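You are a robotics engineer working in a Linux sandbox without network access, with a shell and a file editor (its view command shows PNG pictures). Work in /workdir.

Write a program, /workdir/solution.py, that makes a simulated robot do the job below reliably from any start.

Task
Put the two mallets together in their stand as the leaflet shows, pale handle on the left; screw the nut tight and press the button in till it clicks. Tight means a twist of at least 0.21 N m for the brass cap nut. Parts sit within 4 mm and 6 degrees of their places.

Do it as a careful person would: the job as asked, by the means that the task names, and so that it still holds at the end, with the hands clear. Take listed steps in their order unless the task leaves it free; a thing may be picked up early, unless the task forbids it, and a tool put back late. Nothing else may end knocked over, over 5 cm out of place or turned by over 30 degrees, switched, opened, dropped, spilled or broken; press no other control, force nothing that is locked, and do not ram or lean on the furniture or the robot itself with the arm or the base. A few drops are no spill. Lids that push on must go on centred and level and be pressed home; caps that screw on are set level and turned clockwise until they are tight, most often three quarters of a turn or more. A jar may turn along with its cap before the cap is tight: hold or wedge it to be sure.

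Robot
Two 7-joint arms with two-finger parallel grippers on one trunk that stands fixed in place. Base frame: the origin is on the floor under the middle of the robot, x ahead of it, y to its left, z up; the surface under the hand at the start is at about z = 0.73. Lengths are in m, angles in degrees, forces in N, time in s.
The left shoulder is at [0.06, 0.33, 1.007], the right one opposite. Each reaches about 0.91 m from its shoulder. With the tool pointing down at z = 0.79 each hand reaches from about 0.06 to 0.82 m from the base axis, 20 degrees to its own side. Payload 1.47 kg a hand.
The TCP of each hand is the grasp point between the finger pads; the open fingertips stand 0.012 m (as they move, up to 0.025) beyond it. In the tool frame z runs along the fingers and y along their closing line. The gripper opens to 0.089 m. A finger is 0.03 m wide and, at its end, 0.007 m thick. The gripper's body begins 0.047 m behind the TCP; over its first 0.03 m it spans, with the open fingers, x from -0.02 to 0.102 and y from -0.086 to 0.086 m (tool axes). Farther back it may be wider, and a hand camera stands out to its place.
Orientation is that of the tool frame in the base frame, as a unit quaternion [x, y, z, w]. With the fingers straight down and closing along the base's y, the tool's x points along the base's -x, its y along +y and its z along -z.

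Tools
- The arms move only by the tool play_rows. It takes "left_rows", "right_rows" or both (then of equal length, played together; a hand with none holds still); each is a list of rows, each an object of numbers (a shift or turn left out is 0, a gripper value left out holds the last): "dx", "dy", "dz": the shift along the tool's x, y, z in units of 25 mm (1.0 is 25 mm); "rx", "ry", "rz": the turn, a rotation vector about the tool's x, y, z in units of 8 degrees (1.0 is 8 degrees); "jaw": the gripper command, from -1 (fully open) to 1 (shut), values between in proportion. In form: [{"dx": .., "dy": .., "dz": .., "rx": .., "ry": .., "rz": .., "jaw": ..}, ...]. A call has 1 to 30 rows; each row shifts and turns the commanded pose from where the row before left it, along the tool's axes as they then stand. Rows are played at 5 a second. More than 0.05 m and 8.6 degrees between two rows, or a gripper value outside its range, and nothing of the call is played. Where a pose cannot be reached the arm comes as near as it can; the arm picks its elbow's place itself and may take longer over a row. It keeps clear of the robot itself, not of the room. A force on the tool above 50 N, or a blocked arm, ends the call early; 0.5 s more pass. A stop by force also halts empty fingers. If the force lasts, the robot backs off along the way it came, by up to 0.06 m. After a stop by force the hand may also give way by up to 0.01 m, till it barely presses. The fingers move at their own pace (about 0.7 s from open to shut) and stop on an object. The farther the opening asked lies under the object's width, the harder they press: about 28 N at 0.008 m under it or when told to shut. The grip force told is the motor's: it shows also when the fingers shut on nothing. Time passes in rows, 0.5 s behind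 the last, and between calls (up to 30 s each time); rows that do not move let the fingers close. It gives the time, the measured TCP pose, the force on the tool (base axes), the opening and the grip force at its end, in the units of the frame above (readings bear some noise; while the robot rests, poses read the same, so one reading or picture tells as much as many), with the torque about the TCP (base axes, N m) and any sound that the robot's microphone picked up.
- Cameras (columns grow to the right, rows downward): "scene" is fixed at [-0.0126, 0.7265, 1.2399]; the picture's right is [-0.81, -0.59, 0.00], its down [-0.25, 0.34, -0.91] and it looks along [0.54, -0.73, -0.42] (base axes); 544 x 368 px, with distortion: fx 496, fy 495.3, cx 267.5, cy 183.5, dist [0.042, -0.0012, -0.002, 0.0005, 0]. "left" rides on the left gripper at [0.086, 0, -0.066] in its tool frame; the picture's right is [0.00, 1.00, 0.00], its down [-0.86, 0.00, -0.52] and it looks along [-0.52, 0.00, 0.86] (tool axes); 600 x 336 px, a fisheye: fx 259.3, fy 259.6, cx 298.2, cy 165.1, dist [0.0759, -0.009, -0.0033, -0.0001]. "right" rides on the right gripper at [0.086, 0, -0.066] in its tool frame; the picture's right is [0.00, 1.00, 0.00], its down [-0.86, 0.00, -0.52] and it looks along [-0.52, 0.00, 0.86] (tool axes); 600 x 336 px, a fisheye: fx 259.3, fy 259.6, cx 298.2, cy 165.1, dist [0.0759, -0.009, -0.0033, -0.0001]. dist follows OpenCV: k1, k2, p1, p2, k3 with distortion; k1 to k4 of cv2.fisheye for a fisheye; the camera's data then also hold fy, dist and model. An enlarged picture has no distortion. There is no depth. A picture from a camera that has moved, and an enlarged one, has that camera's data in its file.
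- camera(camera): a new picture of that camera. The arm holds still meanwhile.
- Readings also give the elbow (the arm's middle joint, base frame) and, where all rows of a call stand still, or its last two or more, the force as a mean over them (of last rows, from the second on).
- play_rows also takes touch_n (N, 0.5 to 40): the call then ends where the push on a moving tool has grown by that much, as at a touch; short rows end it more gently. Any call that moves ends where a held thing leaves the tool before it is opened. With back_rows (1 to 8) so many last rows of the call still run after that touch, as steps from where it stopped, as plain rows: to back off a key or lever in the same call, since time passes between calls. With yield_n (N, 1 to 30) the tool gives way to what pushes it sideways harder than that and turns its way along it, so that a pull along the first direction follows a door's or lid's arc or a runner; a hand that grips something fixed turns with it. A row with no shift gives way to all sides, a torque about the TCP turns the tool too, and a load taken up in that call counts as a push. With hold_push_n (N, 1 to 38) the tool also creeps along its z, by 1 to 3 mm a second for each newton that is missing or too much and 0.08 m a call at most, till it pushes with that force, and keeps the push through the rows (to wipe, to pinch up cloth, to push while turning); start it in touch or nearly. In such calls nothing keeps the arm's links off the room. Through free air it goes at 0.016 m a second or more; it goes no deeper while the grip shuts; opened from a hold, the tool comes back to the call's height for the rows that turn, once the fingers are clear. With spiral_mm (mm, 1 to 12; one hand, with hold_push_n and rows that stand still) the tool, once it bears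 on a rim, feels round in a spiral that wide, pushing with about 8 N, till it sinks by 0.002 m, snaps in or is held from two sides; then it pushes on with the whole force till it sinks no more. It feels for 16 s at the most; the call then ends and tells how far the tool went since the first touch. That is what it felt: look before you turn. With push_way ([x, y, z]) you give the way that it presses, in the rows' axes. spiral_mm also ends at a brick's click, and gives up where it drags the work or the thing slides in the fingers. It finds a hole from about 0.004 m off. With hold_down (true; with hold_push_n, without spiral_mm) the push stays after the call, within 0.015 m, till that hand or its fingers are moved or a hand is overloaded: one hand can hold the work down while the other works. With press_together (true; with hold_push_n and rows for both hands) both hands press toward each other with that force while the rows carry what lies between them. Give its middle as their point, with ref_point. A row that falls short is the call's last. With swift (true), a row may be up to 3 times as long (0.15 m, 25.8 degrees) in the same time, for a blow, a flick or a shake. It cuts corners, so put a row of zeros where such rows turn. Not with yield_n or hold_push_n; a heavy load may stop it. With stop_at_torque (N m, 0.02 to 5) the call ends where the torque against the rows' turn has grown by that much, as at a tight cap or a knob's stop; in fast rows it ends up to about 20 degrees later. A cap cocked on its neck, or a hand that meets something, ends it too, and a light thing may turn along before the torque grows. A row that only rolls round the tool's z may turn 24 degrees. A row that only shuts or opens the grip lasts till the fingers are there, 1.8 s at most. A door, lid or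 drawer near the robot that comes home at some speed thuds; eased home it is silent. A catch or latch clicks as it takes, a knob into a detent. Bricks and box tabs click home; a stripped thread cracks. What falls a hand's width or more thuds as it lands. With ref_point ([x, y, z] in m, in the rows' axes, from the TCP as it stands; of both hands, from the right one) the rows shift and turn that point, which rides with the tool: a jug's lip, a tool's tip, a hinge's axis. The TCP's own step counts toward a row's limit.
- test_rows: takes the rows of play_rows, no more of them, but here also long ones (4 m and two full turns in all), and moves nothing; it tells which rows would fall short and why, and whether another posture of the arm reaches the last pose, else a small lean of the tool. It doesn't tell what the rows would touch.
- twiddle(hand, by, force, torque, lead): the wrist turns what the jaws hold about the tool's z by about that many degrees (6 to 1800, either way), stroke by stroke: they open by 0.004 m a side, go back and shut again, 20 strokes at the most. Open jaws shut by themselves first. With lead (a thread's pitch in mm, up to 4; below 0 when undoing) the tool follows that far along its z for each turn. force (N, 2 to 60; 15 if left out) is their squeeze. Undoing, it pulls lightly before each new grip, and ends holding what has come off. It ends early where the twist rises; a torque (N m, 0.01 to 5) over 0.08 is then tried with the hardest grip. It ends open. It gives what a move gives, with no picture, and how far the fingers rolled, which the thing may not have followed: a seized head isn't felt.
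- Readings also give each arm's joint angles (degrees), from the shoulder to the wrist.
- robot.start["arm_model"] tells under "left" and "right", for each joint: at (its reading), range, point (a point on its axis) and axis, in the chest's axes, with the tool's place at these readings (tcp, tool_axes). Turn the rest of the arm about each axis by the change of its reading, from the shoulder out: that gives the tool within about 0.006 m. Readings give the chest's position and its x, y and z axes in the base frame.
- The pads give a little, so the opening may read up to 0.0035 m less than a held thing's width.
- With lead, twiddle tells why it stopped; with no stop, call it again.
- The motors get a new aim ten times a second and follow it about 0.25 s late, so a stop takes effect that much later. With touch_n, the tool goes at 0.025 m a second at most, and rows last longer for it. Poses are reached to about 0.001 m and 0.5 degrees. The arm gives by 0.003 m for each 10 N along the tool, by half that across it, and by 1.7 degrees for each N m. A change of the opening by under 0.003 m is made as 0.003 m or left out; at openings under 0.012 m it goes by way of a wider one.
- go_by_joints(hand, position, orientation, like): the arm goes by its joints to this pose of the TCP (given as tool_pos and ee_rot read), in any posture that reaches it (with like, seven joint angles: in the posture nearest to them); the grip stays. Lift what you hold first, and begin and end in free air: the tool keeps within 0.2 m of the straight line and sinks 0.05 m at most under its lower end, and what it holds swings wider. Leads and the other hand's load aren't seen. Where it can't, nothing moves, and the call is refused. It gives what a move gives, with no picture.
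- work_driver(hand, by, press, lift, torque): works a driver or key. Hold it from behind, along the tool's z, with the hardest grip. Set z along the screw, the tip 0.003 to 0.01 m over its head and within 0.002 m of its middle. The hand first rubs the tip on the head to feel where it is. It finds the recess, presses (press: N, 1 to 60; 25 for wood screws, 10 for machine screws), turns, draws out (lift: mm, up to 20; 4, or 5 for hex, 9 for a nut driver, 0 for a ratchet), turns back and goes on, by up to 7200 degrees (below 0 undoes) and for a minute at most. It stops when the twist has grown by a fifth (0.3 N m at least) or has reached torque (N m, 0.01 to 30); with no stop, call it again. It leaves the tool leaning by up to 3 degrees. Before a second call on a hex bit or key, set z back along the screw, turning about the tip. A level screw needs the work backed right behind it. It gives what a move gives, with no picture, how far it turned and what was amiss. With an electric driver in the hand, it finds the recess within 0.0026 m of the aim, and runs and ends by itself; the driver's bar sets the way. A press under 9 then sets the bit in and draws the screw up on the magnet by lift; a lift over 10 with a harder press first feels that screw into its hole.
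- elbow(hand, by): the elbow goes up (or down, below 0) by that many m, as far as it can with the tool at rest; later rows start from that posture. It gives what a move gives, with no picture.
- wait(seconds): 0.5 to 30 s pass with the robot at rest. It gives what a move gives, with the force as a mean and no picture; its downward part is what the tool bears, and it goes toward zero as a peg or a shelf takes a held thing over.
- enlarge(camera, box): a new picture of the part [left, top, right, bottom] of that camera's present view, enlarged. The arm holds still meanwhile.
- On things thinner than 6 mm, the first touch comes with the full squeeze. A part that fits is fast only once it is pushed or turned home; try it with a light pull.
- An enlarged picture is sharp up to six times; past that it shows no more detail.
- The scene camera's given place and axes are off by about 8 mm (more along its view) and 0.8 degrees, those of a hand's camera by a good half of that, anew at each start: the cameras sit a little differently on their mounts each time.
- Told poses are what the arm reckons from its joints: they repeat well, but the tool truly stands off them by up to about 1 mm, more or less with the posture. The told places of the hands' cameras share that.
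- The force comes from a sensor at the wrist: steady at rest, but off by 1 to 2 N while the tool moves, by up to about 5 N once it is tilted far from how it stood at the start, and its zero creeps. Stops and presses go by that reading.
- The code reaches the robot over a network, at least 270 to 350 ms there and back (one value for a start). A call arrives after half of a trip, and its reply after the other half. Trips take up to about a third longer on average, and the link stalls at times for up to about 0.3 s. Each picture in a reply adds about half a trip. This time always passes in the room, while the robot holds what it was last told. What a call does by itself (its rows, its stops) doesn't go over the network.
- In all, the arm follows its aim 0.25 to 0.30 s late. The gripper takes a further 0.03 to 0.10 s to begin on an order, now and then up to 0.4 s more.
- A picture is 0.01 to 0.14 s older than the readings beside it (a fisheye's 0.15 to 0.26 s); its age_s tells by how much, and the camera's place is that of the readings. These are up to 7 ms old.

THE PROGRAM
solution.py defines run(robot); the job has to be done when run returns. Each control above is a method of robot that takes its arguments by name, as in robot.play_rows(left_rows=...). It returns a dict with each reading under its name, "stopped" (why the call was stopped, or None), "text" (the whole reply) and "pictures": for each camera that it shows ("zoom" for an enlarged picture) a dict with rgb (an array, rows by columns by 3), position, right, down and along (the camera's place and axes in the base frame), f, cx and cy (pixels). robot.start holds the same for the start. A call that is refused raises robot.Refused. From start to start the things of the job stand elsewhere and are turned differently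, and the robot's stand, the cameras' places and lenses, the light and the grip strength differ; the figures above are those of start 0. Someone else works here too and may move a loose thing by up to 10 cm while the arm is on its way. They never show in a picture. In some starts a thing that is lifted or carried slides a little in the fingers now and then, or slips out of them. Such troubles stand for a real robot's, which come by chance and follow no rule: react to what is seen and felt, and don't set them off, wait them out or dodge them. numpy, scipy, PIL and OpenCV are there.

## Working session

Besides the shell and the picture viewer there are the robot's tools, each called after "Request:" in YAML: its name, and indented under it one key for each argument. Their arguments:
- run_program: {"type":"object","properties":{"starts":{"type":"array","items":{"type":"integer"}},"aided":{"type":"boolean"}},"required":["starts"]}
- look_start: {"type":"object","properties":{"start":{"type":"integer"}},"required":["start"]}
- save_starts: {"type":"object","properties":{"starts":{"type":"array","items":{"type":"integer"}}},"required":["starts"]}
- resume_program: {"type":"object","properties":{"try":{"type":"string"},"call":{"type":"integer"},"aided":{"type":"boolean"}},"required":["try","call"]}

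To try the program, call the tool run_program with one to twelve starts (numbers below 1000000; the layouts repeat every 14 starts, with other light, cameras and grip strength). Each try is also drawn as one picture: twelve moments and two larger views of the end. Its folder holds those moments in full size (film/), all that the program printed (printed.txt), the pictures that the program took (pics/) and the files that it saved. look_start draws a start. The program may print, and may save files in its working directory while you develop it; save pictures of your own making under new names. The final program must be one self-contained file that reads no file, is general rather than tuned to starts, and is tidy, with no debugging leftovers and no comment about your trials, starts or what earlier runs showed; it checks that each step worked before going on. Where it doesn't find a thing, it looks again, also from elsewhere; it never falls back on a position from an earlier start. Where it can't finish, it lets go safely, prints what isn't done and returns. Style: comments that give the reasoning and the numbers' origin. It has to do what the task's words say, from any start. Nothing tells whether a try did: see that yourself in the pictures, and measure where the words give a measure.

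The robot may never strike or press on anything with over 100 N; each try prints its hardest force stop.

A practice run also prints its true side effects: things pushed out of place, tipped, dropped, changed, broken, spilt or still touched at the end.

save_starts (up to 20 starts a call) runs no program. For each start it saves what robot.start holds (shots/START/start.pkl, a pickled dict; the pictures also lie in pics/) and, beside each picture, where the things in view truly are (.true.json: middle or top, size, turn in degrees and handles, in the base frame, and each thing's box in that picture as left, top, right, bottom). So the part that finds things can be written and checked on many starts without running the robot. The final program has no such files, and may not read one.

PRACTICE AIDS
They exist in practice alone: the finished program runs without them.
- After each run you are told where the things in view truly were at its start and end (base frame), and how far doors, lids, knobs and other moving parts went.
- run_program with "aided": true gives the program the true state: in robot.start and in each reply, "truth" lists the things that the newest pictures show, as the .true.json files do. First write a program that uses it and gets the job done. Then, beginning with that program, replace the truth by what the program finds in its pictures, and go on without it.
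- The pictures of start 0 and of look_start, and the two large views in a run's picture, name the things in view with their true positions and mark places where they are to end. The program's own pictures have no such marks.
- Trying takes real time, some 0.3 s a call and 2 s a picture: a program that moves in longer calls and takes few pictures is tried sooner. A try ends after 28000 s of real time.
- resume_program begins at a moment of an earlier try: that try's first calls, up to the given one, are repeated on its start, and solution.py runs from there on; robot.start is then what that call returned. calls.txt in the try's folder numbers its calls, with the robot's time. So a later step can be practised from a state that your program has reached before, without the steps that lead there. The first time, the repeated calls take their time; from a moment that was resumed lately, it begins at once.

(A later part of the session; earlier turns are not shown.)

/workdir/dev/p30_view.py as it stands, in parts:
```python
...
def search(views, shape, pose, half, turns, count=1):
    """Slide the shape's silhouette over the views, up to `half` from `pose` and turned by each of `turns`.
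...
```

```bash
cd /workdir/dev; cat off.py t38.py t14.py; ls ../runs/025_start7 | head -30
```

```text
# offline harness: rebuild the survey of a recorded run
import sys,glob,pickle,time; sys.path.insert(0,'/workdir'); sys.path.insert(0,'/workdir/dev')
import numpy as np
ns={}
exec(''.join(open(f).read() for f in sorted(glob.glob('/workdir/dev/p[0-9][0-9]_*.py'))),ns)
globals().update({k:v for k,v in ns.items() if not k.startswith('__')})
from lay import layout
from montage import montage
np.set_printoptions(precision=4, suppress=True, linewidth=170)
def load(path):
    d=pickle.load(open(path,'rb')); st=d['start']; cams={}
    for side in('left','right'):
        T=shift(st[side+'_tool_pos']); T[:3,:3]=Rotation.from_quat(st[side+'_ee_rot']).as_matrix()
        cams[side]=Camera(st['pictures'][side],T); cams[side].side=side
    views=[View(r['pic'],cams[r['side']],r['tool'],r['gap']) for r in d['rec']]
    return d,cams,views
def survey(L):
    d,cams,views=load(glob.glob(f'/workdir/runs/01[45]_start{L}/rec.pkl')[0]); b=Bench()
    learn_table_hue(views[0]); learn_table_hue(views[5])
    b.find(b.stand,views[:2],turns=np.arange(-30,31,6))
    Ts=[b.calibrate(cams['left'],views[2:5]+views[1:2]),b.calibrate(cams['right'],views[7:10]+views[6:7])]
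    for v in views: v.take_mount()
    b.stand.pose=blend(*Ts,.5)
    return d,cams,views,b
def cached(L):
    import os
    f=f'/workdir/dev/cache/{L}.pkl'
    if not os.path.exists(f):
        d,cams,views,b=survey(L); pickle.dump(({k:(c.mount,c.table_hue) for k,c in cams.items()},b.stand.pose),open(f,'wb')); return d,cams,views,b
    d,cams,views=load(glob.glob(f'/workdir/runs/01[45]_start{L}/rec.pkl')[0]); b=Bench(); m,b.stand.pose=pickle.load(open(f,'rb'))
    for k,c in cams.items(): c.mount,c.table_hue=m[k]
    for v in views: v.take_mount()
    return d,cams,views,b
NAMES={'pale studded handle':'pale','brown bored handle':'brown','dark tapered head':'head','pale cross head':'cross','brass cap nut':'nut','dark wooden button':'button','fittings block':'block'}
def draw(view,things,col=(0,255,0)):
    im=np.ascontiguousarray(view.smooth[...,::-1].astype(np.uint8))
    for t in things:
        if t.pose is None: continue
        p,_=t.shape.edges(apply(inv(t.pose),view.eye),2.5/view.scale(t.middle)); P=apply(t.pose,p); P=P[view.sees(P,[])]
        for u in np.round(view.project(P)).astype(int):
            if 0<=u[0]<im.shape[1] and 0<=u[1]<im.shape[0]: im[u[1],u[0]]=col
    return im
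def replay(run):
    """views of a logged run, with the mounts and hues that were in force"""
    d=pickle.load(open(f"/workdir/runs/{run}/rec.pkl",'rb')); st=d['start']; views=[]
    for r in d['rec']:
        side=r['side']; T=shift(st[side+'_tool_pos']); T[:3,:3]=Rotation.from_quat(st[side+'_ee_rot']).as_matrix()
        c=Camera(st['pictures'][side],T); c.side=side; c.mount=r['mount']; c.table_hue=r['hue'] if r['hue'] is not None else next(q['hue'] for q in d['rec'] if q['side']==side and q['hue'] is not None)
        v=View(r['pic'],c,r['tool'],r['gap']); v.rec=r; v.call=r['call']; views.append(v)
    return views
def bench_at(view):
    b=Bench()
    for t in b.things:
        if t.name!='cradle': t.pose=view.rec['poses'][t.name]
    return b
def stuffmap(v):
    cols=dict(table=(60,110,60),card=(200,200,200),black=(30,30,30),dark=(120,0,120),brown=(0,60,200),pale=(150,255,255),brass=(255,160,0))
    return np.clip(sum(v.made_of(k)[...,None]*np.array(c) for k,c in cols.items()),0,255).astype(np.uint8)
def job_at(run, call, mounted=None):
    V=[v for v in replay(run) if v.call<=call]; v=V[-1]; st=pickle.load(open(f"/workdir/runs/{run}/rec.pkl",'rb'))['start']
    class R: start=st
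    job=Job(R); b=job.bench
    for t in b.things:
        if t.name!='cradle': t.pose=v.rec['poses'][t.name]
    job.mounted={s.part for s in job.steps if s.part.pose is not None and norm((s.part.pose-job.straight(s.handle,s.home))[:3,3])<0.015}
    job.done=set(job.mounted)
    return job,b,V

def job_dbg(run, call):
    d=pickle.load(open(f'/workdir/runs/{run}/dbg{call:04d}.pkl','rb')); st=pickle.load(open(f'/workdir/runs/{run}/rec.pkl','rb'))['start']
    class R: start=st
    job=Job(R); b=job.bench; T=b.things
    for t,p in zip(T,d['poses']): t.pose=p
    b.clutter,b.corner,b.bare=d['clutter'].astype(float),d['corner'],d['bare']; job.left.readings.update(d['readings'])
    for a,(l,lp,o,m,h) in zip(job.arms,d['load']): a.load,a.load_pose,a.origin,a.camera.mount,a.camera.table_hue=l and T[l],lp,o,m,h
    job.mounted={T[i] for i in d['mounted']}; job.done={T[i] for i in d['done']}; job.leans=dict(zip(job.leans,d['leans'])); job.stocks=d['stocks']
    return job,b,d
def setq(a,q):
    T=a.chain.forward(q[None])[0][0]; a.readings[a.side+'_joint angles']=np.degrees(q); a.readings[a.side+'_tool_pos']=T[:3,3]; a.readings[a.side+'_ee_rot']=Rotation.from_matrix(T[:3,:3]).as_quat()
# re-run find_parts offline on the views of one take_stock: run call_from call_to dbg part
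from off import *
run,lo,hi,dbg=sys.argv[1],*map(int,sys.argv[2:5]); job,b,d=job_dbg(run,dbg)
D=pickle.load(open(f"/workdir/runs/{run}/rec.pkl",'rb')); views=[View(r['pic'],getattr(job,r['side']).camera,r['tool'],r['gap']) for r in D['rec'] if lo<=r['call']<=hi and r['pic']['f']<700]; truth=[r['truth'] for r in D['rec'] if r['call']<=hi][-1]; del D
part=[p for p in b.parts if p.name==sys.argv[5]][0]; part.pose=None; ad=b.adopt
def adopt(found):
    ad(found); print([(round(float(m),2),round(angle(p[:3,2],Z)),np.round(apply(p,t.shape.middle),3).tolist(),t.pose is p) for m,p,t in sorted(found,key=lambda f:-f[0]) if t is part][:6])
b.adopt=adopt; t=time.time(); b.find_parts([p for p in b.parts if p not in job.mounted],views,[part]); print(len(views),time.time()-t); b.map_clutter(views)
step=[s for s in job.steps if s.part is part][0]; seat=job.seat(step); plan=best_plan(takings(job.arms,part.pose,seat),seat); print(plan.cost)
if plan.cost>AWKWARD: m=job.detour(part,seat,contextlib.nullcontext,plan.cost-1); print(m and m[0].cost)
# offline: plan every step on the surveyed layouts, with routes
from off import *
from fake import Fake
def make(L):
    d,cams,views,b0=cached(L); robot=Fake(L,None); job=Job(robot); b=job.bench
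    P,b.clutter,b.bare=pickle.load(open(f'cache/b{L}.pkl','rb'))
    for t,p in zip(b.things,P): t.pose=p
    return job,b
def desc(part,plan):
    if plan.arm is None: return 'NONE'
    g=plan.grasp; c=apply(inv(g),part.holds[0][0][:3,3])*1000
    return f"{plan.arm.side[0]}{angle(-g[:3,2],Z):.0f}{'/%.0f'%np.degrees(np.arcsin(g[2,1])) if abs(g[2,1])>.1 else ''}{'v' if g[2,0]<-0.1 else ''}({c[0]:.0f},{c[2]:.0f})c{plan.cost:.1f}"
if __name__=='__main__':
  for L in map(int,sys.argv[1:]):
    job,b=make(L); log=[]
    def take(part,plan): log.append(f'[{part.name[:5]} {desc(part,plan)}->')
    def put(arm,seat): seat.part.pose=seat.rest; log.append(f'{np.round(seat.pose[:2,3],2)}]')
    job.take=take; job.put_down=put; t0=time.time()
    for step in job.steps[4:]:
        if step.part is not b.nut: job.prepare(step, functools.partial(job.as_before, step))
    for step in job.steps:
        p=job.prepare(step); log.append(step.part.name[:3]+' '+desc(step.part,p))
        job.mount(step,step.home)
    print(f'L{L}',' '.join(log),f'{time.time()-t0:.0f}s',flush=True)
calls.txt
dbg0125.pkl
film
film.png
log.txt
ov0044.png
ov0054.png
ov0065.png
ov0077.png
ov0087.png
ov0091.png
ov0100.png
ov0110.png
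ov0116.png
ov0134.png
ov0135.png
ov0136.png
ov0168.png
ov0178.png
ov0179.png
ov0189.png
ov0194.png
ov0206.png
ov0207.png
ov0217.png
ov0224.png
ov0232.png
ov0233.png
ov0243.png
ov0247.png
```

```bash
cd /workdir; cat > /tmp/carry.py <<'E'
import re,glob,sys
for f in sorted(glob.glob('runs/02[145]_*/log.txt')):
    cur=None; out=[]
    for l in open(f):
        m=re.search(r'> take (dark head)',l)
        if m: cur=[]; out.append(cur); t0=None
        if cur is not None:
            if '> leave' in l or 'SETBACK' in l or '> take ' in l and 'dark' not in l: cur=None; continue
            m=re.search(r'\[\d+ (\d+)s.*(go_by_joints) (\w+) \{\} \[([^\]]*)\]',l)
            g=re.search(r'gap ([\d.]+) ([\d.]+)',l)
            if m and g and float(g[2])>10: cur.append((m[1],[round(float(x),2) for x in m[4].split()]))
    print(f[5:-8],out)
E
python3 /tmp/carry.py; grep -h "EVENT" runs/02[145]_*/log.txt | grep -v snap | cut -c1-170 | head -40
```

```text
021_start1 [[('804', [0.54, 0.07, 1.01]), ('806', [0.59, 0.16, 1.02])]]
021_start12 [[('384', [0.68, 0.22, 1.02])]]
024_start2 [[('419', [0.62, -0.0, 0.95]), ('420', [0.63, 0.08, 1.02])]]
024_start3 [[('328', [0.56, 0.01, 1.01]), ('330', [0.6, 0.17, 1.02])]]
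024_start4 [[('300', [0.57, 0.16, 1.12]), ('302', [0.58, 0.17, 1.02])]]
024_start5 [[('134', [0.61, -0.04, 0.95]), ('136', [0.53, 0.06, 0.8])], []]
025_start0 [[('409', [0.55, 0.15, 0.96]), ('410', [0.58, 0.15, 1.02])]]
025_start10 [[('432', [0.53, 0.22, 1.09]), ('433', [0.54, 0.22, 1.02])]]
025_start11 [[('388', [0.69, 0.22, 1.1]), ('390', [0.64, 0.27, 1.02])]]
025_start13 [[('308', [0.53, 0.2, 1.02])]]
025_start6 [[('392', [0.65, 0.04, 1.06]), ('394', [0.64, 0.12, 1.02])]]
025_start7 [[('523', [0.62, -0.14, 0.96]), ('525', [0.61, 0.1, 1.04]), ('527', [0.59, 0.17, 1.02])]]
025_start8 [[], [], [('479', [0.77, 0.04, 0.95]), ('483', [0.62, 0.23, 1.24]), ('485', [0.58, 0.18, 1.02]), ('491', [0.58, 0.17, 1.02])]]
025_start9 [[('312', [0.58, 0.09, 1.02])]]
[97 236s cpu73]    EVENT play_rows left [ 0.5159 -0.1588  0.8403] None stopped in row 4 (left hand): the held thing left the tool; the comman
[191 424s cpu107]    EVENT play_rows left [ 0.5381 -0.1514  0.8376] None stopped in row 3 (left hand): the held thing left the tool; the comman
[305 803s cpu142]    EVENT go_by_joints right [0.566  0.0718 1.0186] thud stopped (right hand): the held thing left the tool; the commanded pose
[125 285s cpu91]    EVENT go_by_joints left [0.4686 0.1151 0.8381] None stopped (left hand): the held thing left the tool; the commanded pose 
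[179 394s cpu105]    EVENT play_rows left [0.7733 0.0997 0.8591] None stopped in row 4 (left hand): the held thing left the tool; the comman
[245 541s cpu145]    EVENT go_by_joints left [ 0.591  -0.1257  0.9527] thud stopped (left hand): the held thing left the tool; the commanded pose 
[326 731s cpu213]    EVENT go_by_joints left [0.6119 0.1887 0.9702] thud stopped (left hand): the held thing left the tool; the commanded pose 
[446 1038s cpu373]    EVENT go_by_joints left [0.5633 0.1341 0.9904] thud 
[447 1039s cpu373]    EVENT go_by_joints left [0.5632 0.134  0.989 ] None stopped (left hand): the held thing left the tool; the commanded pose 
[551 1430s cpu440]    EVENT play_rows right [ 0.5681 -0.2527  0.8291] None stopped in row 4 (right hand): the held thing left the tool; the comma
```

```bash
cd /workdir; for r in runs/02[1456]_*; do echo -n "${r:5}: "; grep "STACK brown" $r/log.txt | tail -1 | cut -c1-210 | sed 's/.*STACK//; s/  */ /g'; done; ls runs/025_start7 | grep -v "^ov\|^dbg"; cat runs/025_start7/printed.txt
```

```text
021_start1:  brown handle True mark 1.11 (c0.46 e0.67) [-0.7 1.9 1.8 0.4 -0.3 -0.1] [0.63 0.6 0.54] [0.6] lean [-0.24 -0.38] truth-err [-0.9 0.2 1.5] tilt 1
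021_start12:  brown handle True mark 1.16 (c0.47 e0.73) [ 2.1 -1.5 -0.6 0.1 -0.4 -0.6] [0.58 0.64 0.51] [0.4] lean [-0.46 -0.05] truth-err [ 1.3 -2.4 -1.1] tilt 0
024_start2:  brown handle True mark 1.19 (c0.45 e0.78) [ 1. -0.6 -0.6 -0. -0.3 -0.4] [0.66 0.81 0.51] [0.6] lean [-0.3 0.01] truth-err [ 0. -0.3 -0.9] tilt 0
024_start3:  brown handle True mark 1.08 (c0.52 e0.55) [ 1. 0.4 -1.2 0. -0.2 0.2] [0.41 0.63 0.45] [0.4] lean [-0.17 -0.07] truth-err [ 0.3 0.1 -1.7] tilt 1
024_start4:  brown handle True mark 1.19 (c0.51 e0.69) [ 1. -0.2 -1.4 0.1 -0.3 -1.8] [0.41 0.59 0.52] [0.4] lean [-0.3 -0.11] truth-err [-0.1 -1.1 -1.8] tilt 0
024_start5:  brown handle True mark 1.45 (c0.69 e0.76) [ 0.2 -0.1 -0. 0.3 -0.1 0. ] [0.64 0.76] [] lean [-0.17 -0.31] truth-err [-0.4 0.2 -0.5] tilt 0
025_start0:  brown handle True mark 1.15 (c0.47 e0.70) [ 1.9 -1.2 -1.6 0.2 -0.3 -0.5] [0.49 0.69 0.45] [0.2] lean [-0.28 -0.25] truth-err [ 0.6 -2.1 -2.3] tilt 0
025_start10:  brown handle True mark 1.20 (c0.51 e0.71) [ 1.6 0.5 -0.5 0.3 -0.4 -2. ] [0.46 0.52 0.43] [0.6] lean [-0.37 -0.27] truth-err [ 0.2 -0.5 -0.8] tilt 1
025_start11:  brown handle True mark 1.10 (c0.42 e0.72) [ 0.9 -1.2 -1. -0.1 -0.2 0.9] [0.62 0.43 0.52] [0.2] lean [-0.15 0.05] truth-err [-0.1 -1.2 -1.7] tilt 0
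025_start13:  brown handle True mark 1.10 (c0.45 e0.67) [ 0.8 -0.5 -0.8 0. -0.3 -0.1] [0.48 0.41 0.51] [-0.1] lean [-0.3 -0.01] truth-err [ 0.8 -1.5 -1.7] tilt 1
025_start6:  brown handle True mark 1.40 (c0.88 e0.56) [ 1.8 -0.9 -0.4 -0.1 -0.1 -0.4] [0.47 0.71 0.56] [] lean [-0.11 0.11] truth-err [ 0.3 -0.7 -0.8] tilt 0
025_start7:  brown handle True mark 1.20 (c0.51 e0.71) [ 0.9 0.4 -0.6 0.1 -0.1 -1.4] [0.6 0.65 0.47] [0.5] lean [-0.14 -0.07] truth-err [ 0.9 -0.3 -1. ] tilt 1
025_start8:  brown handle True mark 1.21 (c0.57 e0.65) [ 0.4 -0.2 -0.8 0. -0.3 -0.7] [0.51 0.59 0.51] [0.1] lean [-0.27 -0.01] truth-err [ 0.5 -1. -1.5] tilt 1
025_start9:  brown handle True mark 1.17 (c0.50 e0.68) [ 1.5 0.1 -0.8 0.2 -0.3 0.1] [0.57 0.63 0.54] [0.7] lean [-0.36 -0.16] truth-err [ 0.6 -0.6 -1. ] tilt 1
026_start14:  brown handle True mark 1.12 (c0.56 e0.56) [ 0.1 0.2 -0.4 -0. -0.5 -0. ] [0.56] [] lean [-0.48 0. ] truth-err [ 0.1 0.2 -0.8] tilt 0
026_start15:  brown handle True mark 1.43 (c0.73 e0.70) [ 0.8 1. -1. 0.2 -0.3 0.1] [0.61 0.65 0.52] [0.7] lean [-0.25 -0.14] truth-err [-0.4 -0. -1.2] tilt 1
026_start16: 026_start17:  brown handle True mark 1.28 (c0.55 e0.74) [ 0.3 -0.2 0.9 0.1 0.3 0. ] [0.56 0.74] [] lean [ 0.31 -0.08] truth-err [ 0.9 -0.6 0.5] tilt 0
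026_start18:  brown handle True mark 1.32 (c0.58 e0.75) [ 0.1 1.2 0.1 -0.1 -0.2 -0. ] [0.58 0.75] [] lean [-0.2 0.11] truth-err [ 0.1 0.4 -0.3] tilt 0
026_start20:  brown handle True mark 1.31 (c0.62 e0.69) [ 0.9 1.7 -0.1 0.5 -0.1 0. ] [0.61 0.69] [] lean [-0.09 -0.5 ] truth-err [ 0.2 -0.3 -0.5] tilt 0
calls.txt
film
film.png
log.txt
pics
printed.txt
rec.pkl
solution.py
Setback: the first ferrule slipped out of the fingers.
Both mallets stand assembled; the nut is tight, the button in.
calls 373 time 961.6 cpu 256
```

```bash
cd /workdir/dev; cat p30_view.py
```

```text
# ---------------------------------------------------------------------------
# Pictures
# ---------------------------------------------------------------------------
# Colours as (log red/green, log blue/green, log brightness): the first two less the table's, which cancels a
# camera's cast, the third against the picture's mean. Sheen, light and shade spread each material along a bent
# line; given are its widths in hue and in brightness, and its corners. All are read off pictures of the kit.
COLOURS = {
    "table": (0.04, 0.4, [(0.00, 0.00, 1.5), (0.01, -0.01, -2.0)]),
    "card": (0.035, 0.3, [(0.20, 0.06, 1.0), (0.23, 0.03, 0.0)]),
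    "black": (0.045, 0.3, [(0.21, 0.05, -0.7), (0.25, 0.00, -2.5)]),
    "dark": (0.045, 0.3, [(0.35, 0.06, 0.1), (0.50, -0.16, -0.6), (0.55, -0.35, -1.2), (0.33, -0.18, -1.2)]),
    "brown": (0.045, 0.3, [(0.55, -0.14, 0.5), (0.66, -0.42, -0.3), (0.85, -0.82, -0.9)]),
    "pale": (0.045, 0.3, [(0.24, -0.11, 0.7), (0.45, -0.36, 0.0), (0.28, -0.27, -0.4)]),
    "brass": (0.08, 0.4, [(0.23, -0.42, 0.8), (0.43, -0.80, -0.2), (0.57, -1.21, -0.7)]),
}


def blocked(points, eye, shape, pose, margin):
    """Which lines of sight from the points to the eye pass closer to the shape than `margin`."""
    points, eye = apply(inv(pose), points), apply(inv(pose), eye)
    way, length = unit(eye - points), np.linalg.norm(eye - points, axis=1)
    nearest = np.clip(((shape.middle - points) * way).sum(1), 0, length)
    run, end = np.maximum(nearest - shape.radius, 0), np.minimum(nearest + shape.radius, length)
    going = np.linalg.norm(points + nearest[:, None] * way - shape.middle, axis=1) < shape.radius + margin
    hit = np.zeros(len(points), bool)
    while going.any():
        # Each step is as long as the free room around the last point, so nothing is jumped over.
        room = shape.distance(points[going] + run[going, None] * way[going], holes=True) - margin
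        hit[going] = room < 0
        run[going] += np.maximum(room, 2 * MM)
        going &= ~hit & (run < end)
    return hit


class Lens:
    def __init__(self, picture):
        self.f = np.array([picture["f"], picture.get("fy", picture["f"])])
        self.centre, self.size = np.array([picture["cx"], picture["cy"]]), np.array(picture["rgb"].shape[1::-1])
        self.dist = picture["dist"] if picture.get("model") == "fisheye" else None

    def project(self, q):
        """Pixels of points given in the camera's axes."""
        if self.dist is None:
            return q[..., :2] / np.maximum(q[..., 2:], 1e-3) * self.f + self.centre
        r = np.hypot(q[..., 0], q[..., 1]) + 1e-12
        t = np.minimum(np.arctan2(r, q[..., 2]), 1.5)
        return q[..., :2] * (t * np.polyval([*self.dist[::-1], 1], t * t) / r)[..., None] * self.f + self.centre


class Camera:
    """A hand's camera. `seat` is its told pose on the tool; `mount` and `table_hue` are learnt."""

    def __init__(self, picture, tool):
        self.lens, self.seat = Lens(picture), inv(tool) @ told_pose(picture)
        self.mount, self.table_hue = np.eye(4), None


class View:
    """A picture, its camera, and the hand that was in front of that camera."""

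    def __init__(self, picture, camera, tool, gap):
        self.camera, self.tool, self.hand = camera, tool, Shape(*finger_bodies(gap), palm_bodies()[0])
        self.lens, self.told = Lens(picture), told_pose(picture)
        self.smooth = cv2.GaussianBlur(np.asarray(picture["rgb"], np.float32), (0, 0), 0.8)
        # A fisheye leaves the corners black.
        self.lit = cv2.erode((self.smooth.max(2) > (-1 if self.lens.dist is None else 9)).astype(np.float32), np.ones((3, 3)))
        self.likeness = {}
        self.take_mount()

    def take_mount(self):
        """Place the camera by its mount as known now, and mark the pixels that the hand leaves free."""
        self.pose = self.told @ self.camera.mount
        self.back, self.eye = inv(self.pose), self.pose[:3, 3]
        self.free = self.lit.copy()
        for body in self.hand.bodies:
            self.paint_out(self.free, apply(self.tool @ body.frame, body.skin(15 * MM)))

    def paint_out(self, mask, points):
        """Clear the part of `mask` that the points span."""
        points = points[apply(self.back, points)[:, 2] > 0.02]
        if len(points) > 3:
            outline = cv2.convexHull(np.clip(self.project(points), -5000, 5000).astype(np.int32))
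            cv2.fillConvexPoly(mask, outline, 0)
            cv2.polylines(mask, [outline], True, 0, 7)

    def scale(self, point):
        """Pixels per metre at that point."""
        return self.lens.f[0] / norm(point - self.eye)

    def project(self, points):
        return self.lens.project(apply(self.back, points))

    def sample(self, image, pixels):
        """Values of `image` at any array of pixels; zero outside the picture."""
        flat = pixels.reshape(-1, 2).astype(np.float32)
        padded = np.vstack([flat, np.zeros((512 - len(flat) % 512, 2), np.float32)]).reshape(-1, 512, 2)
        values = cv2.remap(image, padded, None, cv2.INTER_LINEAR)
        return values.reshape((-1,) + image.shape[2:])[:len(flat)].reshape(pixels.shape[:-1] + image.shape[2:])

    def sees(self, points, others):
        """Which points lie in the picture, hidden neither by the hand nor by the other things."""
        seen = self.sample(self.lit, self.project(points)) > 0.99
        for shape, pose, margin in [(self.hand, self.tool, 0.8 * MM)] + [(t.shape, t.pose, -0.3 * MM) for t in others]:
            seen[seen] = ~blocked(points[seen], self.eye, shape, pose, margin)
        return seen

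    def hue(self):
        """Log red/green and log blue/green of each pixel; the added 4 calms the grain of dark pixels."""
        log = np.log(self.smooth + 4)
        return log[..., [0, 2]] - log[..., [1]]

    def made_of(self, stuff):
        """For each pixel, how likely it shows that material."""
        if not self.likeness:
            level = self.smooth.mean(2) + 4
            colour = np.dstack([self.hue() - self.camera.table_hue, np.log(level / level[self.free > 0].mean())])
            for name, (hue_width, level_width, corners) in COLOURS.items():
                widths, off = np.float32([hue_width, hue_width, level_width]), np.inf
                corners = np.float32(corners) / widths
                for corner, line in zip(corners, np.diff(corners, axis=0)):
                    apart = colour / widths - corner
                    along = np.clip(apart @ line / (line @ line), 0, 1)
                    off = np.minimum(off, ((apart - along[..., None] * line) ** 2).sum(2))
                self.likeness[name] = np.exp(-0.5 * off).astype(np.float32)
            # A pixel 2.5 widths off every line is likelier something else.
            total = sum(self.likeness.values()) + np.exp(-0.5 * 2.5 ** 2).astype(np.float32)
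            self.likeness = {name: p / total for name, p in self.likeness.items()}
        return self.likeness[stuff]

    def colour_share(self, thing, others):
        """How much of what should be visible of the thing has its colour."""
        stuff = thing.shape.bodies[0].stuff
        skin = thing.shape.skin(3 * MM, stuff)
        points = apply(thing.pose, skin[thing.shape.in_sight(skin, apply(inv(thing.pose), self.eye))])
        points = points[self.sees(points, others)]
        return self.sample(self.made_of(stuff), self.project(points)).sum() / max(len(points), 10)


def mark(colour, edges):
    """How well pictures bear a thing out, from 0 to 2: both its colour and its edges have to be there."""
    return 2 * np.sqrt(max(colour, 0) * edges)


def told_pose(picture):
    T = shift(picture["position"])
    T[:3, :3] = Rotation.from_matrix(np.array([picture["right"], picture["down"], picture["along"]], float).T).as_matrix()
    return T


def grid(middle, half, step):
    """A level grid of points about `middle`, x along the first axis."""
    xs, ys = (np.arange(-int(h / step), int(h / step) + 1) * step for h in np.broadcast_to(half, 2))
    return middle + xs[:, None, None] * X + ys[None, :, None] * Y


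def search(views, shape, pose, half, turns, count=1):
    """Slide the shape's silhouette over the views, up to `half` from `pose` and turned by each of `turns`.

    A place scores by how much more of the shape's colour lies inside the silhouette than in a band around
    it. Returns the `count` best places as (score, pose)."""
    stuff, middle = shape.bodies[0].stuff, apply(pose, shape.middle)
    step = float(np.clip(shape.radius / 16, 1.2 * MM, 3 * MM))
    if np.max(half) > 0.1:
        step *= 1.6
    skin, band = shape.skin(step, stuff), int(round((4 * MM + shape.radius / 30) / step))
    pad = int(1.4 * shape.radius / step) + band
    cells = grid(middle, np.add(half, pad * step), step)
    layers = []
    for view in views:
        pixels = view.project(cells)
        free = view.sample(view.free, pixels)
        if free.any():
            # The silhouette is drawn for the spot of the searched area that lies nearest under the camera.
            spot = middle + np.r_[np.clip((view.eye - middle)[:2], np.negative(half), half), 0]
            layers.append((np.dstack([free * view.sample(view.made_of(stuff), pixels), free]), view.eye - spot))
    best, best_turn = np.zeros(cells.shape[:2]), np.zeros(cells.shape[:2])
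    for degrees in turns if layers else ():
        points = apply(turn(Z, degrees), apply(pose, skin) - middle)
        inside = around = 0
        for layer, eye in layers:
            flat = eye[:2] + (points[:, :2] - eye[:2]) * (eye[2] / np.maximum(eye[2] - points[:, 2:], 0.02))
            body = np.zeros((2 * pad + 1, 2 * pad + 1), np.float32)
            body[tuple(np.clip(np.round(flat / step).astype(int) + pad, 0, 2 * pad).T)] = 1
            body = cv2.morphologyEx(body, cv2.MORPH_CLOSE, np.ones((3, 3)))
            rim = cv2.dilate(body, cv2.getStructuringElement(cv2.MORPH_ELLIPSE, (2 * band + 1,) * 2)) - body
            inside = inside + cv2.filter2D(layer, -1, body / body.sum(), borderType=cv2.BORDER_CONSTANT)
            around = around + cv2.filter2D(layer, -1, rim / rim.sum(), borderType=cv2.BORDER_CONSTANT)
        # A silhouette that is mostly out of sight cannot score fully.
        score = inside[..., 0] / np.maximum(inside[..., 1], 0.7) - around[..., 0] / np.maximum(around[..., 1], 0.3)
        best_turn[score > best] = degrees
        best = np.maximum(best, score)
    best, best_turn, cells = (a[pad:-pad, pad:-pad] for a in (best, best_turn, cells))
    found = []
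    for _ in range(count):
        i = np.unravel_index(best.argmax(), best.shape)
        found.append((best[i], shift(cells[i]) @ turn(Z, best_turn[i]) @ shift(-middle) @ pose))
        best[np.linalg.norm(cells - cells[i], axis=2) < 25 * MM] = 0
    return found


class Outline:
    """The edges that a shape should show in one view, and the picture's edges across them."""

    def __init__(self, view, shape, pose, reach, others):
        self.view = view
        scale = view.scale(apply(pose, shape.middle))
        points, tangents = shape.edges(apply(inv(pose), view.eye), max(3 / scale, shape.radius / 45))
        pixels = view.project(apply(pose, points))
        along = unit(view.project(apply(pose, points + 1e-4 * tangents)) - pixels)
        seen = view.sees(apply(pose, points), others)
        self.points, self.pixels, along = points[seen], pixels[seen], along[seen]
        self.across = along[:, ::-1] * [1, -1]
        self.scale, half = scale, int(reach * scale) + 4
        self.steps = np.arange(-half + 1, half)
        if not len(self.points):
            self.strength = self.found = np.zeros((0, len(self.steps)))
            return
        line = self.pixels[:, None] + np.arange(-half, half + 1)[:, None] * self.across[:, None]
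        colour = np.mean([view.sample(view.smooth, line + k * along[:, None]) for k in (-1.5, 0, 1.5)], axis=0)
        change = colour[:, 2:] - colour[:, :-2]
        # A change of hue counts double: grain and shade change only the brightness.
        level = cv2.blur(colour, (7, 1))[:, 1:-1] + 12
        shade = (change * level).sum(2, keepdims=True) / (level * level).sum(2, keepdims=True)
        hue = np.linalg.norm(change - shade * level, axis=2) / np.linalg.norm(level, axis=2)
        slope = np.hypot(shade[..., 0], 2.5 * hue)
        free = view.sample(view.lit, line) > 0.99
        raw = np.linalg.norm(change, axis=2)
        left, right = np.roll(raw, 1, 1), np.roll(raw, -1, 1)
        peak = (raw > left) & (raw >= right) & free[:, 2:] & free[:, :-2]
        peak[:, [0, -1]] = False
        self.found = self.steps + 0.5 * (left - right) / np.minimum(left + right - 2 * raw, -1e-6) * peak
        # Saturating, so that one glaring edge does not outvote the many ordinary ones.
        self.strength = peak * slope ** 2 / (slope ** 2 + 0.12 ** 2)

    def offsets(self, pose):
        """How far (pixels) each model edge lies across from where it was sampled."""
        return ((self.view.project(apply(pose, self.points)) - self.pixels) * self.across).sum(1)

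    def match(self, offsets, width):
        """The likeliest picture edge for each model edge, and its weight."""
        weight = self.strength * np.exp(-0.5 * ((self.found - offsets[:, None]) / width) ** 2)
        best = weight.argmax(1)
        rows = np.arange(len(best))
        return self.found[rows, best], weight[rows, best]


def fit(views, things, move, spread, reach, others=(), start=None):
    """Fit move(v), by which the things have moved together, to edges up to `reach` off; v has the prior
    deviations `spread`. Returns v, and for each thing the share of its visible edges that the pictures confirm."""
    def poses(v):
        return move(v) @ np.array([t.pose for t in things])

    spread = np.array(spread, float)
    v = np.zeros(len(spread)) if start is None else np.array(start, float)
    for width in (reach, reach / 2.5, 0):
        placed = [Placed(t.shape, T) for t, T in zip(things, poses(v))]
        outlines = [(k, Outline(view, t.shape, t.pose, 2 * width, [*others, *placed[:k], *placed[k + 1:]]))
                    for view in views for k, t in enumerate(placed)]
        outlines = [(k, o) for k, o in outlines if len(o.points) > 12]
        for narrow in (1, 0.8, 0.6, 0.5, 0.4):
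            pose, nudged = poses(v), [poses(v + d) for d in np.diag(spread * 1e-3)]
            A, b = np.eye(len(v)), -v / spread
            for k, o in outlines:
                now = o.offsets(pose[k])
                J = np.array([o.offsets(T[k]) - now for T in nudged]).T * 1e3
                found, weight = o.match(now, max(1.2, width * narrow * o.scale))
                A, b = A + J.T @ (weight[:, None] * J), b + J.T @ (weight * (found - now))
            v = v + np.linalg.solve(A, b) * spread
    pose, support = poses(v), [[] for _ in things]
    for k, o in outlines:
        support[k] += list(o.match(o.offsets(pose[k]), max(1.2, 0.35 * MM * o.scale))[1])
    return v, np.array([np.mean(weights or 0) for weights in support])
```

```bash
cd /workdir; cat runs/02[145]_*/printed.txt | grep -i setback | sort | uniq -c | sort -rn; grep -h "calls" runs/02[145]_*/printed.txt
```

```text
     11 Setback: the button is not where it was seen.
     10 Setback: the dark head was not found.
      4 Setback: the cap nut slipped out of the fingers.
      3 Setback: the stand or its leaflet was not seen.
      3 Setback: the right arm finds no free way.
      2 Setback: the first ferrule slipped out of the fingers.
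      2 Setback: the brown handle does not go into its place.
      1 Setback: the right arm was stopped: stopped (right hand): the held thing left the tool; the commanded pose is now the measured one.
      1 Setback: the right arm was stopped in row 3 (right hand): the held thing left the tool; the commanded pose is now the measured one.
      1 Setback: the right arm was stopped (right hand): the held thing left the tool; the commanded pose is now the measured one.
      1 Setback: the right arm refused a call: it found no way there; nothing moved.
      1 Setback: the left arm was stopped: stopped (left hand): the held thing left the tool; the commanded pose is now the measured one.
      1 Setback: the left arm was stopped in row 4 (left hand): the held thing left the tool; the commanded pose is now the measured one.
      1 Setback: the left arm finds no free way.
      1 Setback: the dark head slipped out of the fingers.
      1 Setback: the dark head is not where it was seen.
      1 Setback: the cross head slipped out of the fingers.
      1 Setback: the cross head is not where it was seen.
      1 Setback: the cap nut is not where it was seen.
      1 Setback: the button slipped out of the fingers.
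      1 Setback: the brown handle does not show as it should.
calls 589 time 1459.7 cpu 357
calls 368 time 917.0 cpu 189
calls 369 time 971.1 cpu 197
calls 282 time 785.7 cpu 156
calls 294 time 758.4 cpu 142
calls 592 time 1600.0 cpu 608
calls 338 time 872.2 cpu 181
calls 297 time 861.0 cpu 201
calls 331 time 882.7 cpu 177
calls 269 time 724.2 cpu 134
calls 670 time 1821.0 cpu 521
calls 373 time 961.6 cpu 256
calls 666 time 1680.3 cpu 512
calls 295 time 753.5 cpu 133
```

```bash
cd /workdir/dev; cat p10_geom.py
```

```text
import contextlib
import functools
import itertools
from collections import Counter, namedtuple

import cv2
import numpy as np
from scipy import ndimage
from scipy.optimize import least_squares
from scipy.sparse.csgraph import shortest_path
from scipy.spatial import cKDTree
from scipy.spatial.transform import Rotation

# ---------------------------------------------------------------------------
# Geometry. A pose is a 4 x 4 matrix in the base frame; lengths are in metres.
# ---------------------------------------------------------------------------
MM = 0.001
X, Y, Z = np.eye(3)


def norm(v):
    return float(np.linalg.norm(v))


def unit(v):
    v = np.asarray(v, float)
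    return v / np.maximum(np.linalg.norm(v, axis=-1, keepdims=True), 1e-12)


def turn(axis, degrees=1.0):
    """Pose that turns about `axis` by its length times `degrees`."""
    T = np.eye(4)
    T[:3, :3] = cv2.Rodrigues(np.radians(degrees) * np.asarray(axis, float))[0]
    return T


def shift(v):
    T = np.eye(4)
    T[:3, 3] = v
    return T


def inv(T):
    return np.linalg.inv(T)


def apply(T, points):
    """Points moved by a pose, or by each of a stack of poses."""
    return np.asarray(points, float) @ np.swapaxes(T[..., :3, :3], -1, -2) + (T[:3, 3] if T.ndim == 2 else T[:, None, :3, 3])


def nudge(v):
    """Pose from three shifts (mm) and three turns (degrees)."""
    return shift(np.asarray(v[:3]) * MM) @ turn(v[3:6])


def rotvec(T):
    """The turn of a pose as a rotation vector in degrees."""
    return np.degrees(Rotation.from_matrix(T[:3, :3]).as_rotvec())


def angle(a, b):
    return float(np.degrees(np.arccos(np.clip(np.dot(unit(a), unit(b)), -1, 1))))


def heading(v):
    return float(np.degrees(np.arctan2(v[1], v[0])))


def wrap(degrees, period=360.0):
    return (degrees + period / 2) % period - period / 2


def align(a, b):
    """The smallest turn that takes direction a to direction b."""
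    axis = np.cross(a, b)
    return turn(unit(axis) if norm(axis) > 1e-9 else X, angle(a, b))


def about(point, T):
    """The turn T made about `point` instead of the origin."""
    return shift(point) @ T @ shift(-np.asarray(point))


def yawed(pose, point, degrees):
    """The pose turned about the vertical through `point` of its own frame."""
    return about(apply(pose, point), turn(Z, degrees)) @ pose


def blend(A, B, s):
    """The pose a share s of the way from A to B: straight, and turning evenly."""
    T = A @ turn(rotvec(inv(A) @ B), s)
    T[:3, 3] = A[:3, 3] + s * (B[:3, 3] - A[:3, 3])
    return T


# ---------------------------------------------------------------------------
# Shapes: boxes and turned bodies. They serve to predict edges in pictures and
# to keep the hands clear of things.
# ---------------------------------------------------------------------------
class Box:
    def __init__(self, low, high, stuff=None, frame=np.eye(4)):
        low, high = np.array(low) * MM, np.array(high) * MM
        self.frame, self.half = frame @ shift((low + high) / 2), (high - low) / 2
        self.back, self.stuff, self.hole = inv(self.frame), stuff, False

    def distance(self, p):
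        """Signed distance from points in the box's own frame; negative inside."""
        d = np.abs(p) - self.half
        return np.linalg.norm(np.maximum(d, 0), axis=-1) + np.minimum(d.max(-1), 0)

    def edges(self, eye, step):
        for i in range(3):
            j, k = (i + 1) % 3, (i + 2) % 3
            n = max(2, int(2 * self.half[i] / step))
            for a, b in ((1, 1), (1, -1), (-1, 1), (-1, -1)):
                if a * eye[j] > self.half[j] or b * eye[k] > self.half[k]:
                    p = np.zeros((n, 3))
                    p[:, i] = ((np.arange(n) + 0.5) / n * 2 - 1) * self.half[i]
                    p[:, j], p[:, k] = a * self.half[j], b * self.half[k]
                    yield p, np.tile(np.eye(3)[i], (n, 1))

    def skin(self, step):
        lines = [np.linspace(-h, h, int(np.ceil(2 * h / step)) + 1) for h in self.half]
        points = np.stack(np.meshgrid(*lines), -1).reshape(-1, 3)
        return points[self.distance(points) > -1e-9]


class Turned:
    """A body of revolution about z, from (radius, height) pairs that run from foot to top."""

    def __init__(self, profile, stuff=None, frame=np.eye(4), hole=False):
        self.r, self.z = np.array(profile, float).T * MM
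        self.frame, self.back, self.stuff, self.hole = frame, inv(frame), stuff, hole
        self.normals = unit(np.c_[np.diff(self.z), -np.diff(self.r)]) * (-1 if hole else 1)

    def distance(self, p):
        rim = self.r > 0
        side = np.hypot(p[..., 0], p[..., 1]) - np.interp(p[..., 2], self.z[rim], self.r[rim])
        end = np.maximum(self.z[0] - p[..., 2], p[..., 2] - self.z[-1])
        return np.hypot(np.maximum(side, 0), np.maximum(end, 0)) + np.minimum(np.maximum(side, end), 0)

    def edges(self, eye, step):
        rho, toward = np.hypot(eye[0], eye[1]) + 1e-9, np.arctan2(eye[1], eye[0])
        for i in range(1, len(self.r) - 1):
            # A circle shows where the profile has a corner, or where the surface turns out of sight.
            n = max(8, int(2 * np.pi * self.r[i] / step))
            phi = np.arange(n) * 2 * np.pi / n
            below, above = (m[0] * (rho * np.cos(phi - toward) - self.r[i]) + m[1] * (eye[2] - self.z[i]) > 0
                            for m in self.normals[i - 1:i + 1])
            corner = self.normals[i - 1] @ self.normals[i] < np.cos(np.radians(35))
            phi = phi[self.hole | (below != above) | (corner & below)]
            c, s = np.cos(phi), np.sin(phi)
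            yield np.c_[self.r[i] * c, self.r[i] * s, self.z[i] + 0 * c], np.c_[-s, c, 0 * c]
        for i, (out, up) in enumerate(self.normals):
            # The two lines along which the line of sight grazes a cone.
            cosine = (self.r[i] - up * (eye[2] - self.z[i]) / out) / rho if out > 0.05 else 2
            if abs(cosine) < 1:
                for phi in toward + np.array([-1, 1]) * np.arccos(cosine):
                    a, b = (np.array([self.r[k] * np.cos(phi), self.r[k] * np.sin(phi), self.z[k]])
                            for k in (i, i + 1))
                    n = max(1, round(norm(b - a) / step))
                    yield a + np.outer((np.arange(n) + 0.5) / n, b - a), np.tile(unit(b - a), (n, 1))

    def skin(self, step):
        run = np.r_[0, np.cumsum(np.hypot(np.diff(self.r), np.diff(self.z)))]
        corners = run[1:-1][(self.normals[1:] * self.normals[:-1]).sum(1) < np.cos(np.radians(35))]
        rings = []
        for s in np.r_[np.arange(0, run[-1], step), corners, run[-1]]:
            r, z = np.interp(s, run, self.r), np.interp(s, run, self.z)
            phi = np.linspace(0, 2 * np.pi, 4 * int(np.pi * r / 2 / step + 1), endpoint=False)
            rings.append(np.c_[r * np.cos(phi), r * np.sin(phi), z + 0 * phi])
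        return np.vstack(rings)


class Shape:
    """The union of some bodies, less those that are holes."""

    def __init__(self, *bodies):
        self.bodies = bodies
        self.hull = self.skin(8 * MM)
        self.middle = (self.hull.min(0) + self.hull.max(0)) / 2
        self.radius = np.linalg.norm(self.hull - self.middle, axis=1).max()

    def distance(self, points, holes=False):
        d = np.min([b.distance(apply(b.back, points)) for b in self.bodies if not b.hole], axis=0)
        for b in self.bodies:
            if b.hole and holes:
                d = np.maximum(d, -b.distance(apply(b.back, points)))
        return d

    def in_sight(self, points, eye):
        """Which points the shape does not hide from the eye itself."""
        along = np.geomspace(0.8 * MM, 2 * self.radius, 28)[:, None, None] * unit(eye - points)
        return self.distance(points + along, holes=True).min(0) > -0.15 * MM

    def edges(self, eye, step):
        """Visible edge points about `step` apart, with their tangents."""
        found = [(apply(b.frame, p), t @ b.frame[:3, :3].T)
                 for b in self.bodies for p, t in b.edges(apply(b.back, eye), step)]
        points, tangents = (np.vstack(a) for a in zip(*found))
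        keep = (np.abs(self.distance(points, holes=True)) < 0.3 * MM) & self.in_sight(points, eye)
        return points[keep], tangents[keep]

    def skin(self, step, stuff=None):
        """Points about `step` apart on the outside of all bodies, or of those made of `stuff`."""
        points = np.vstack([apply(b.frame, b.skin(step)) for b in self.bodies if not b.hole and stuff in (None, b.stuff)])
        return points[self.distance(points, holes=True) < 0.5 * MM]


Placed = namedtuple("Placed", "shape pose")
```

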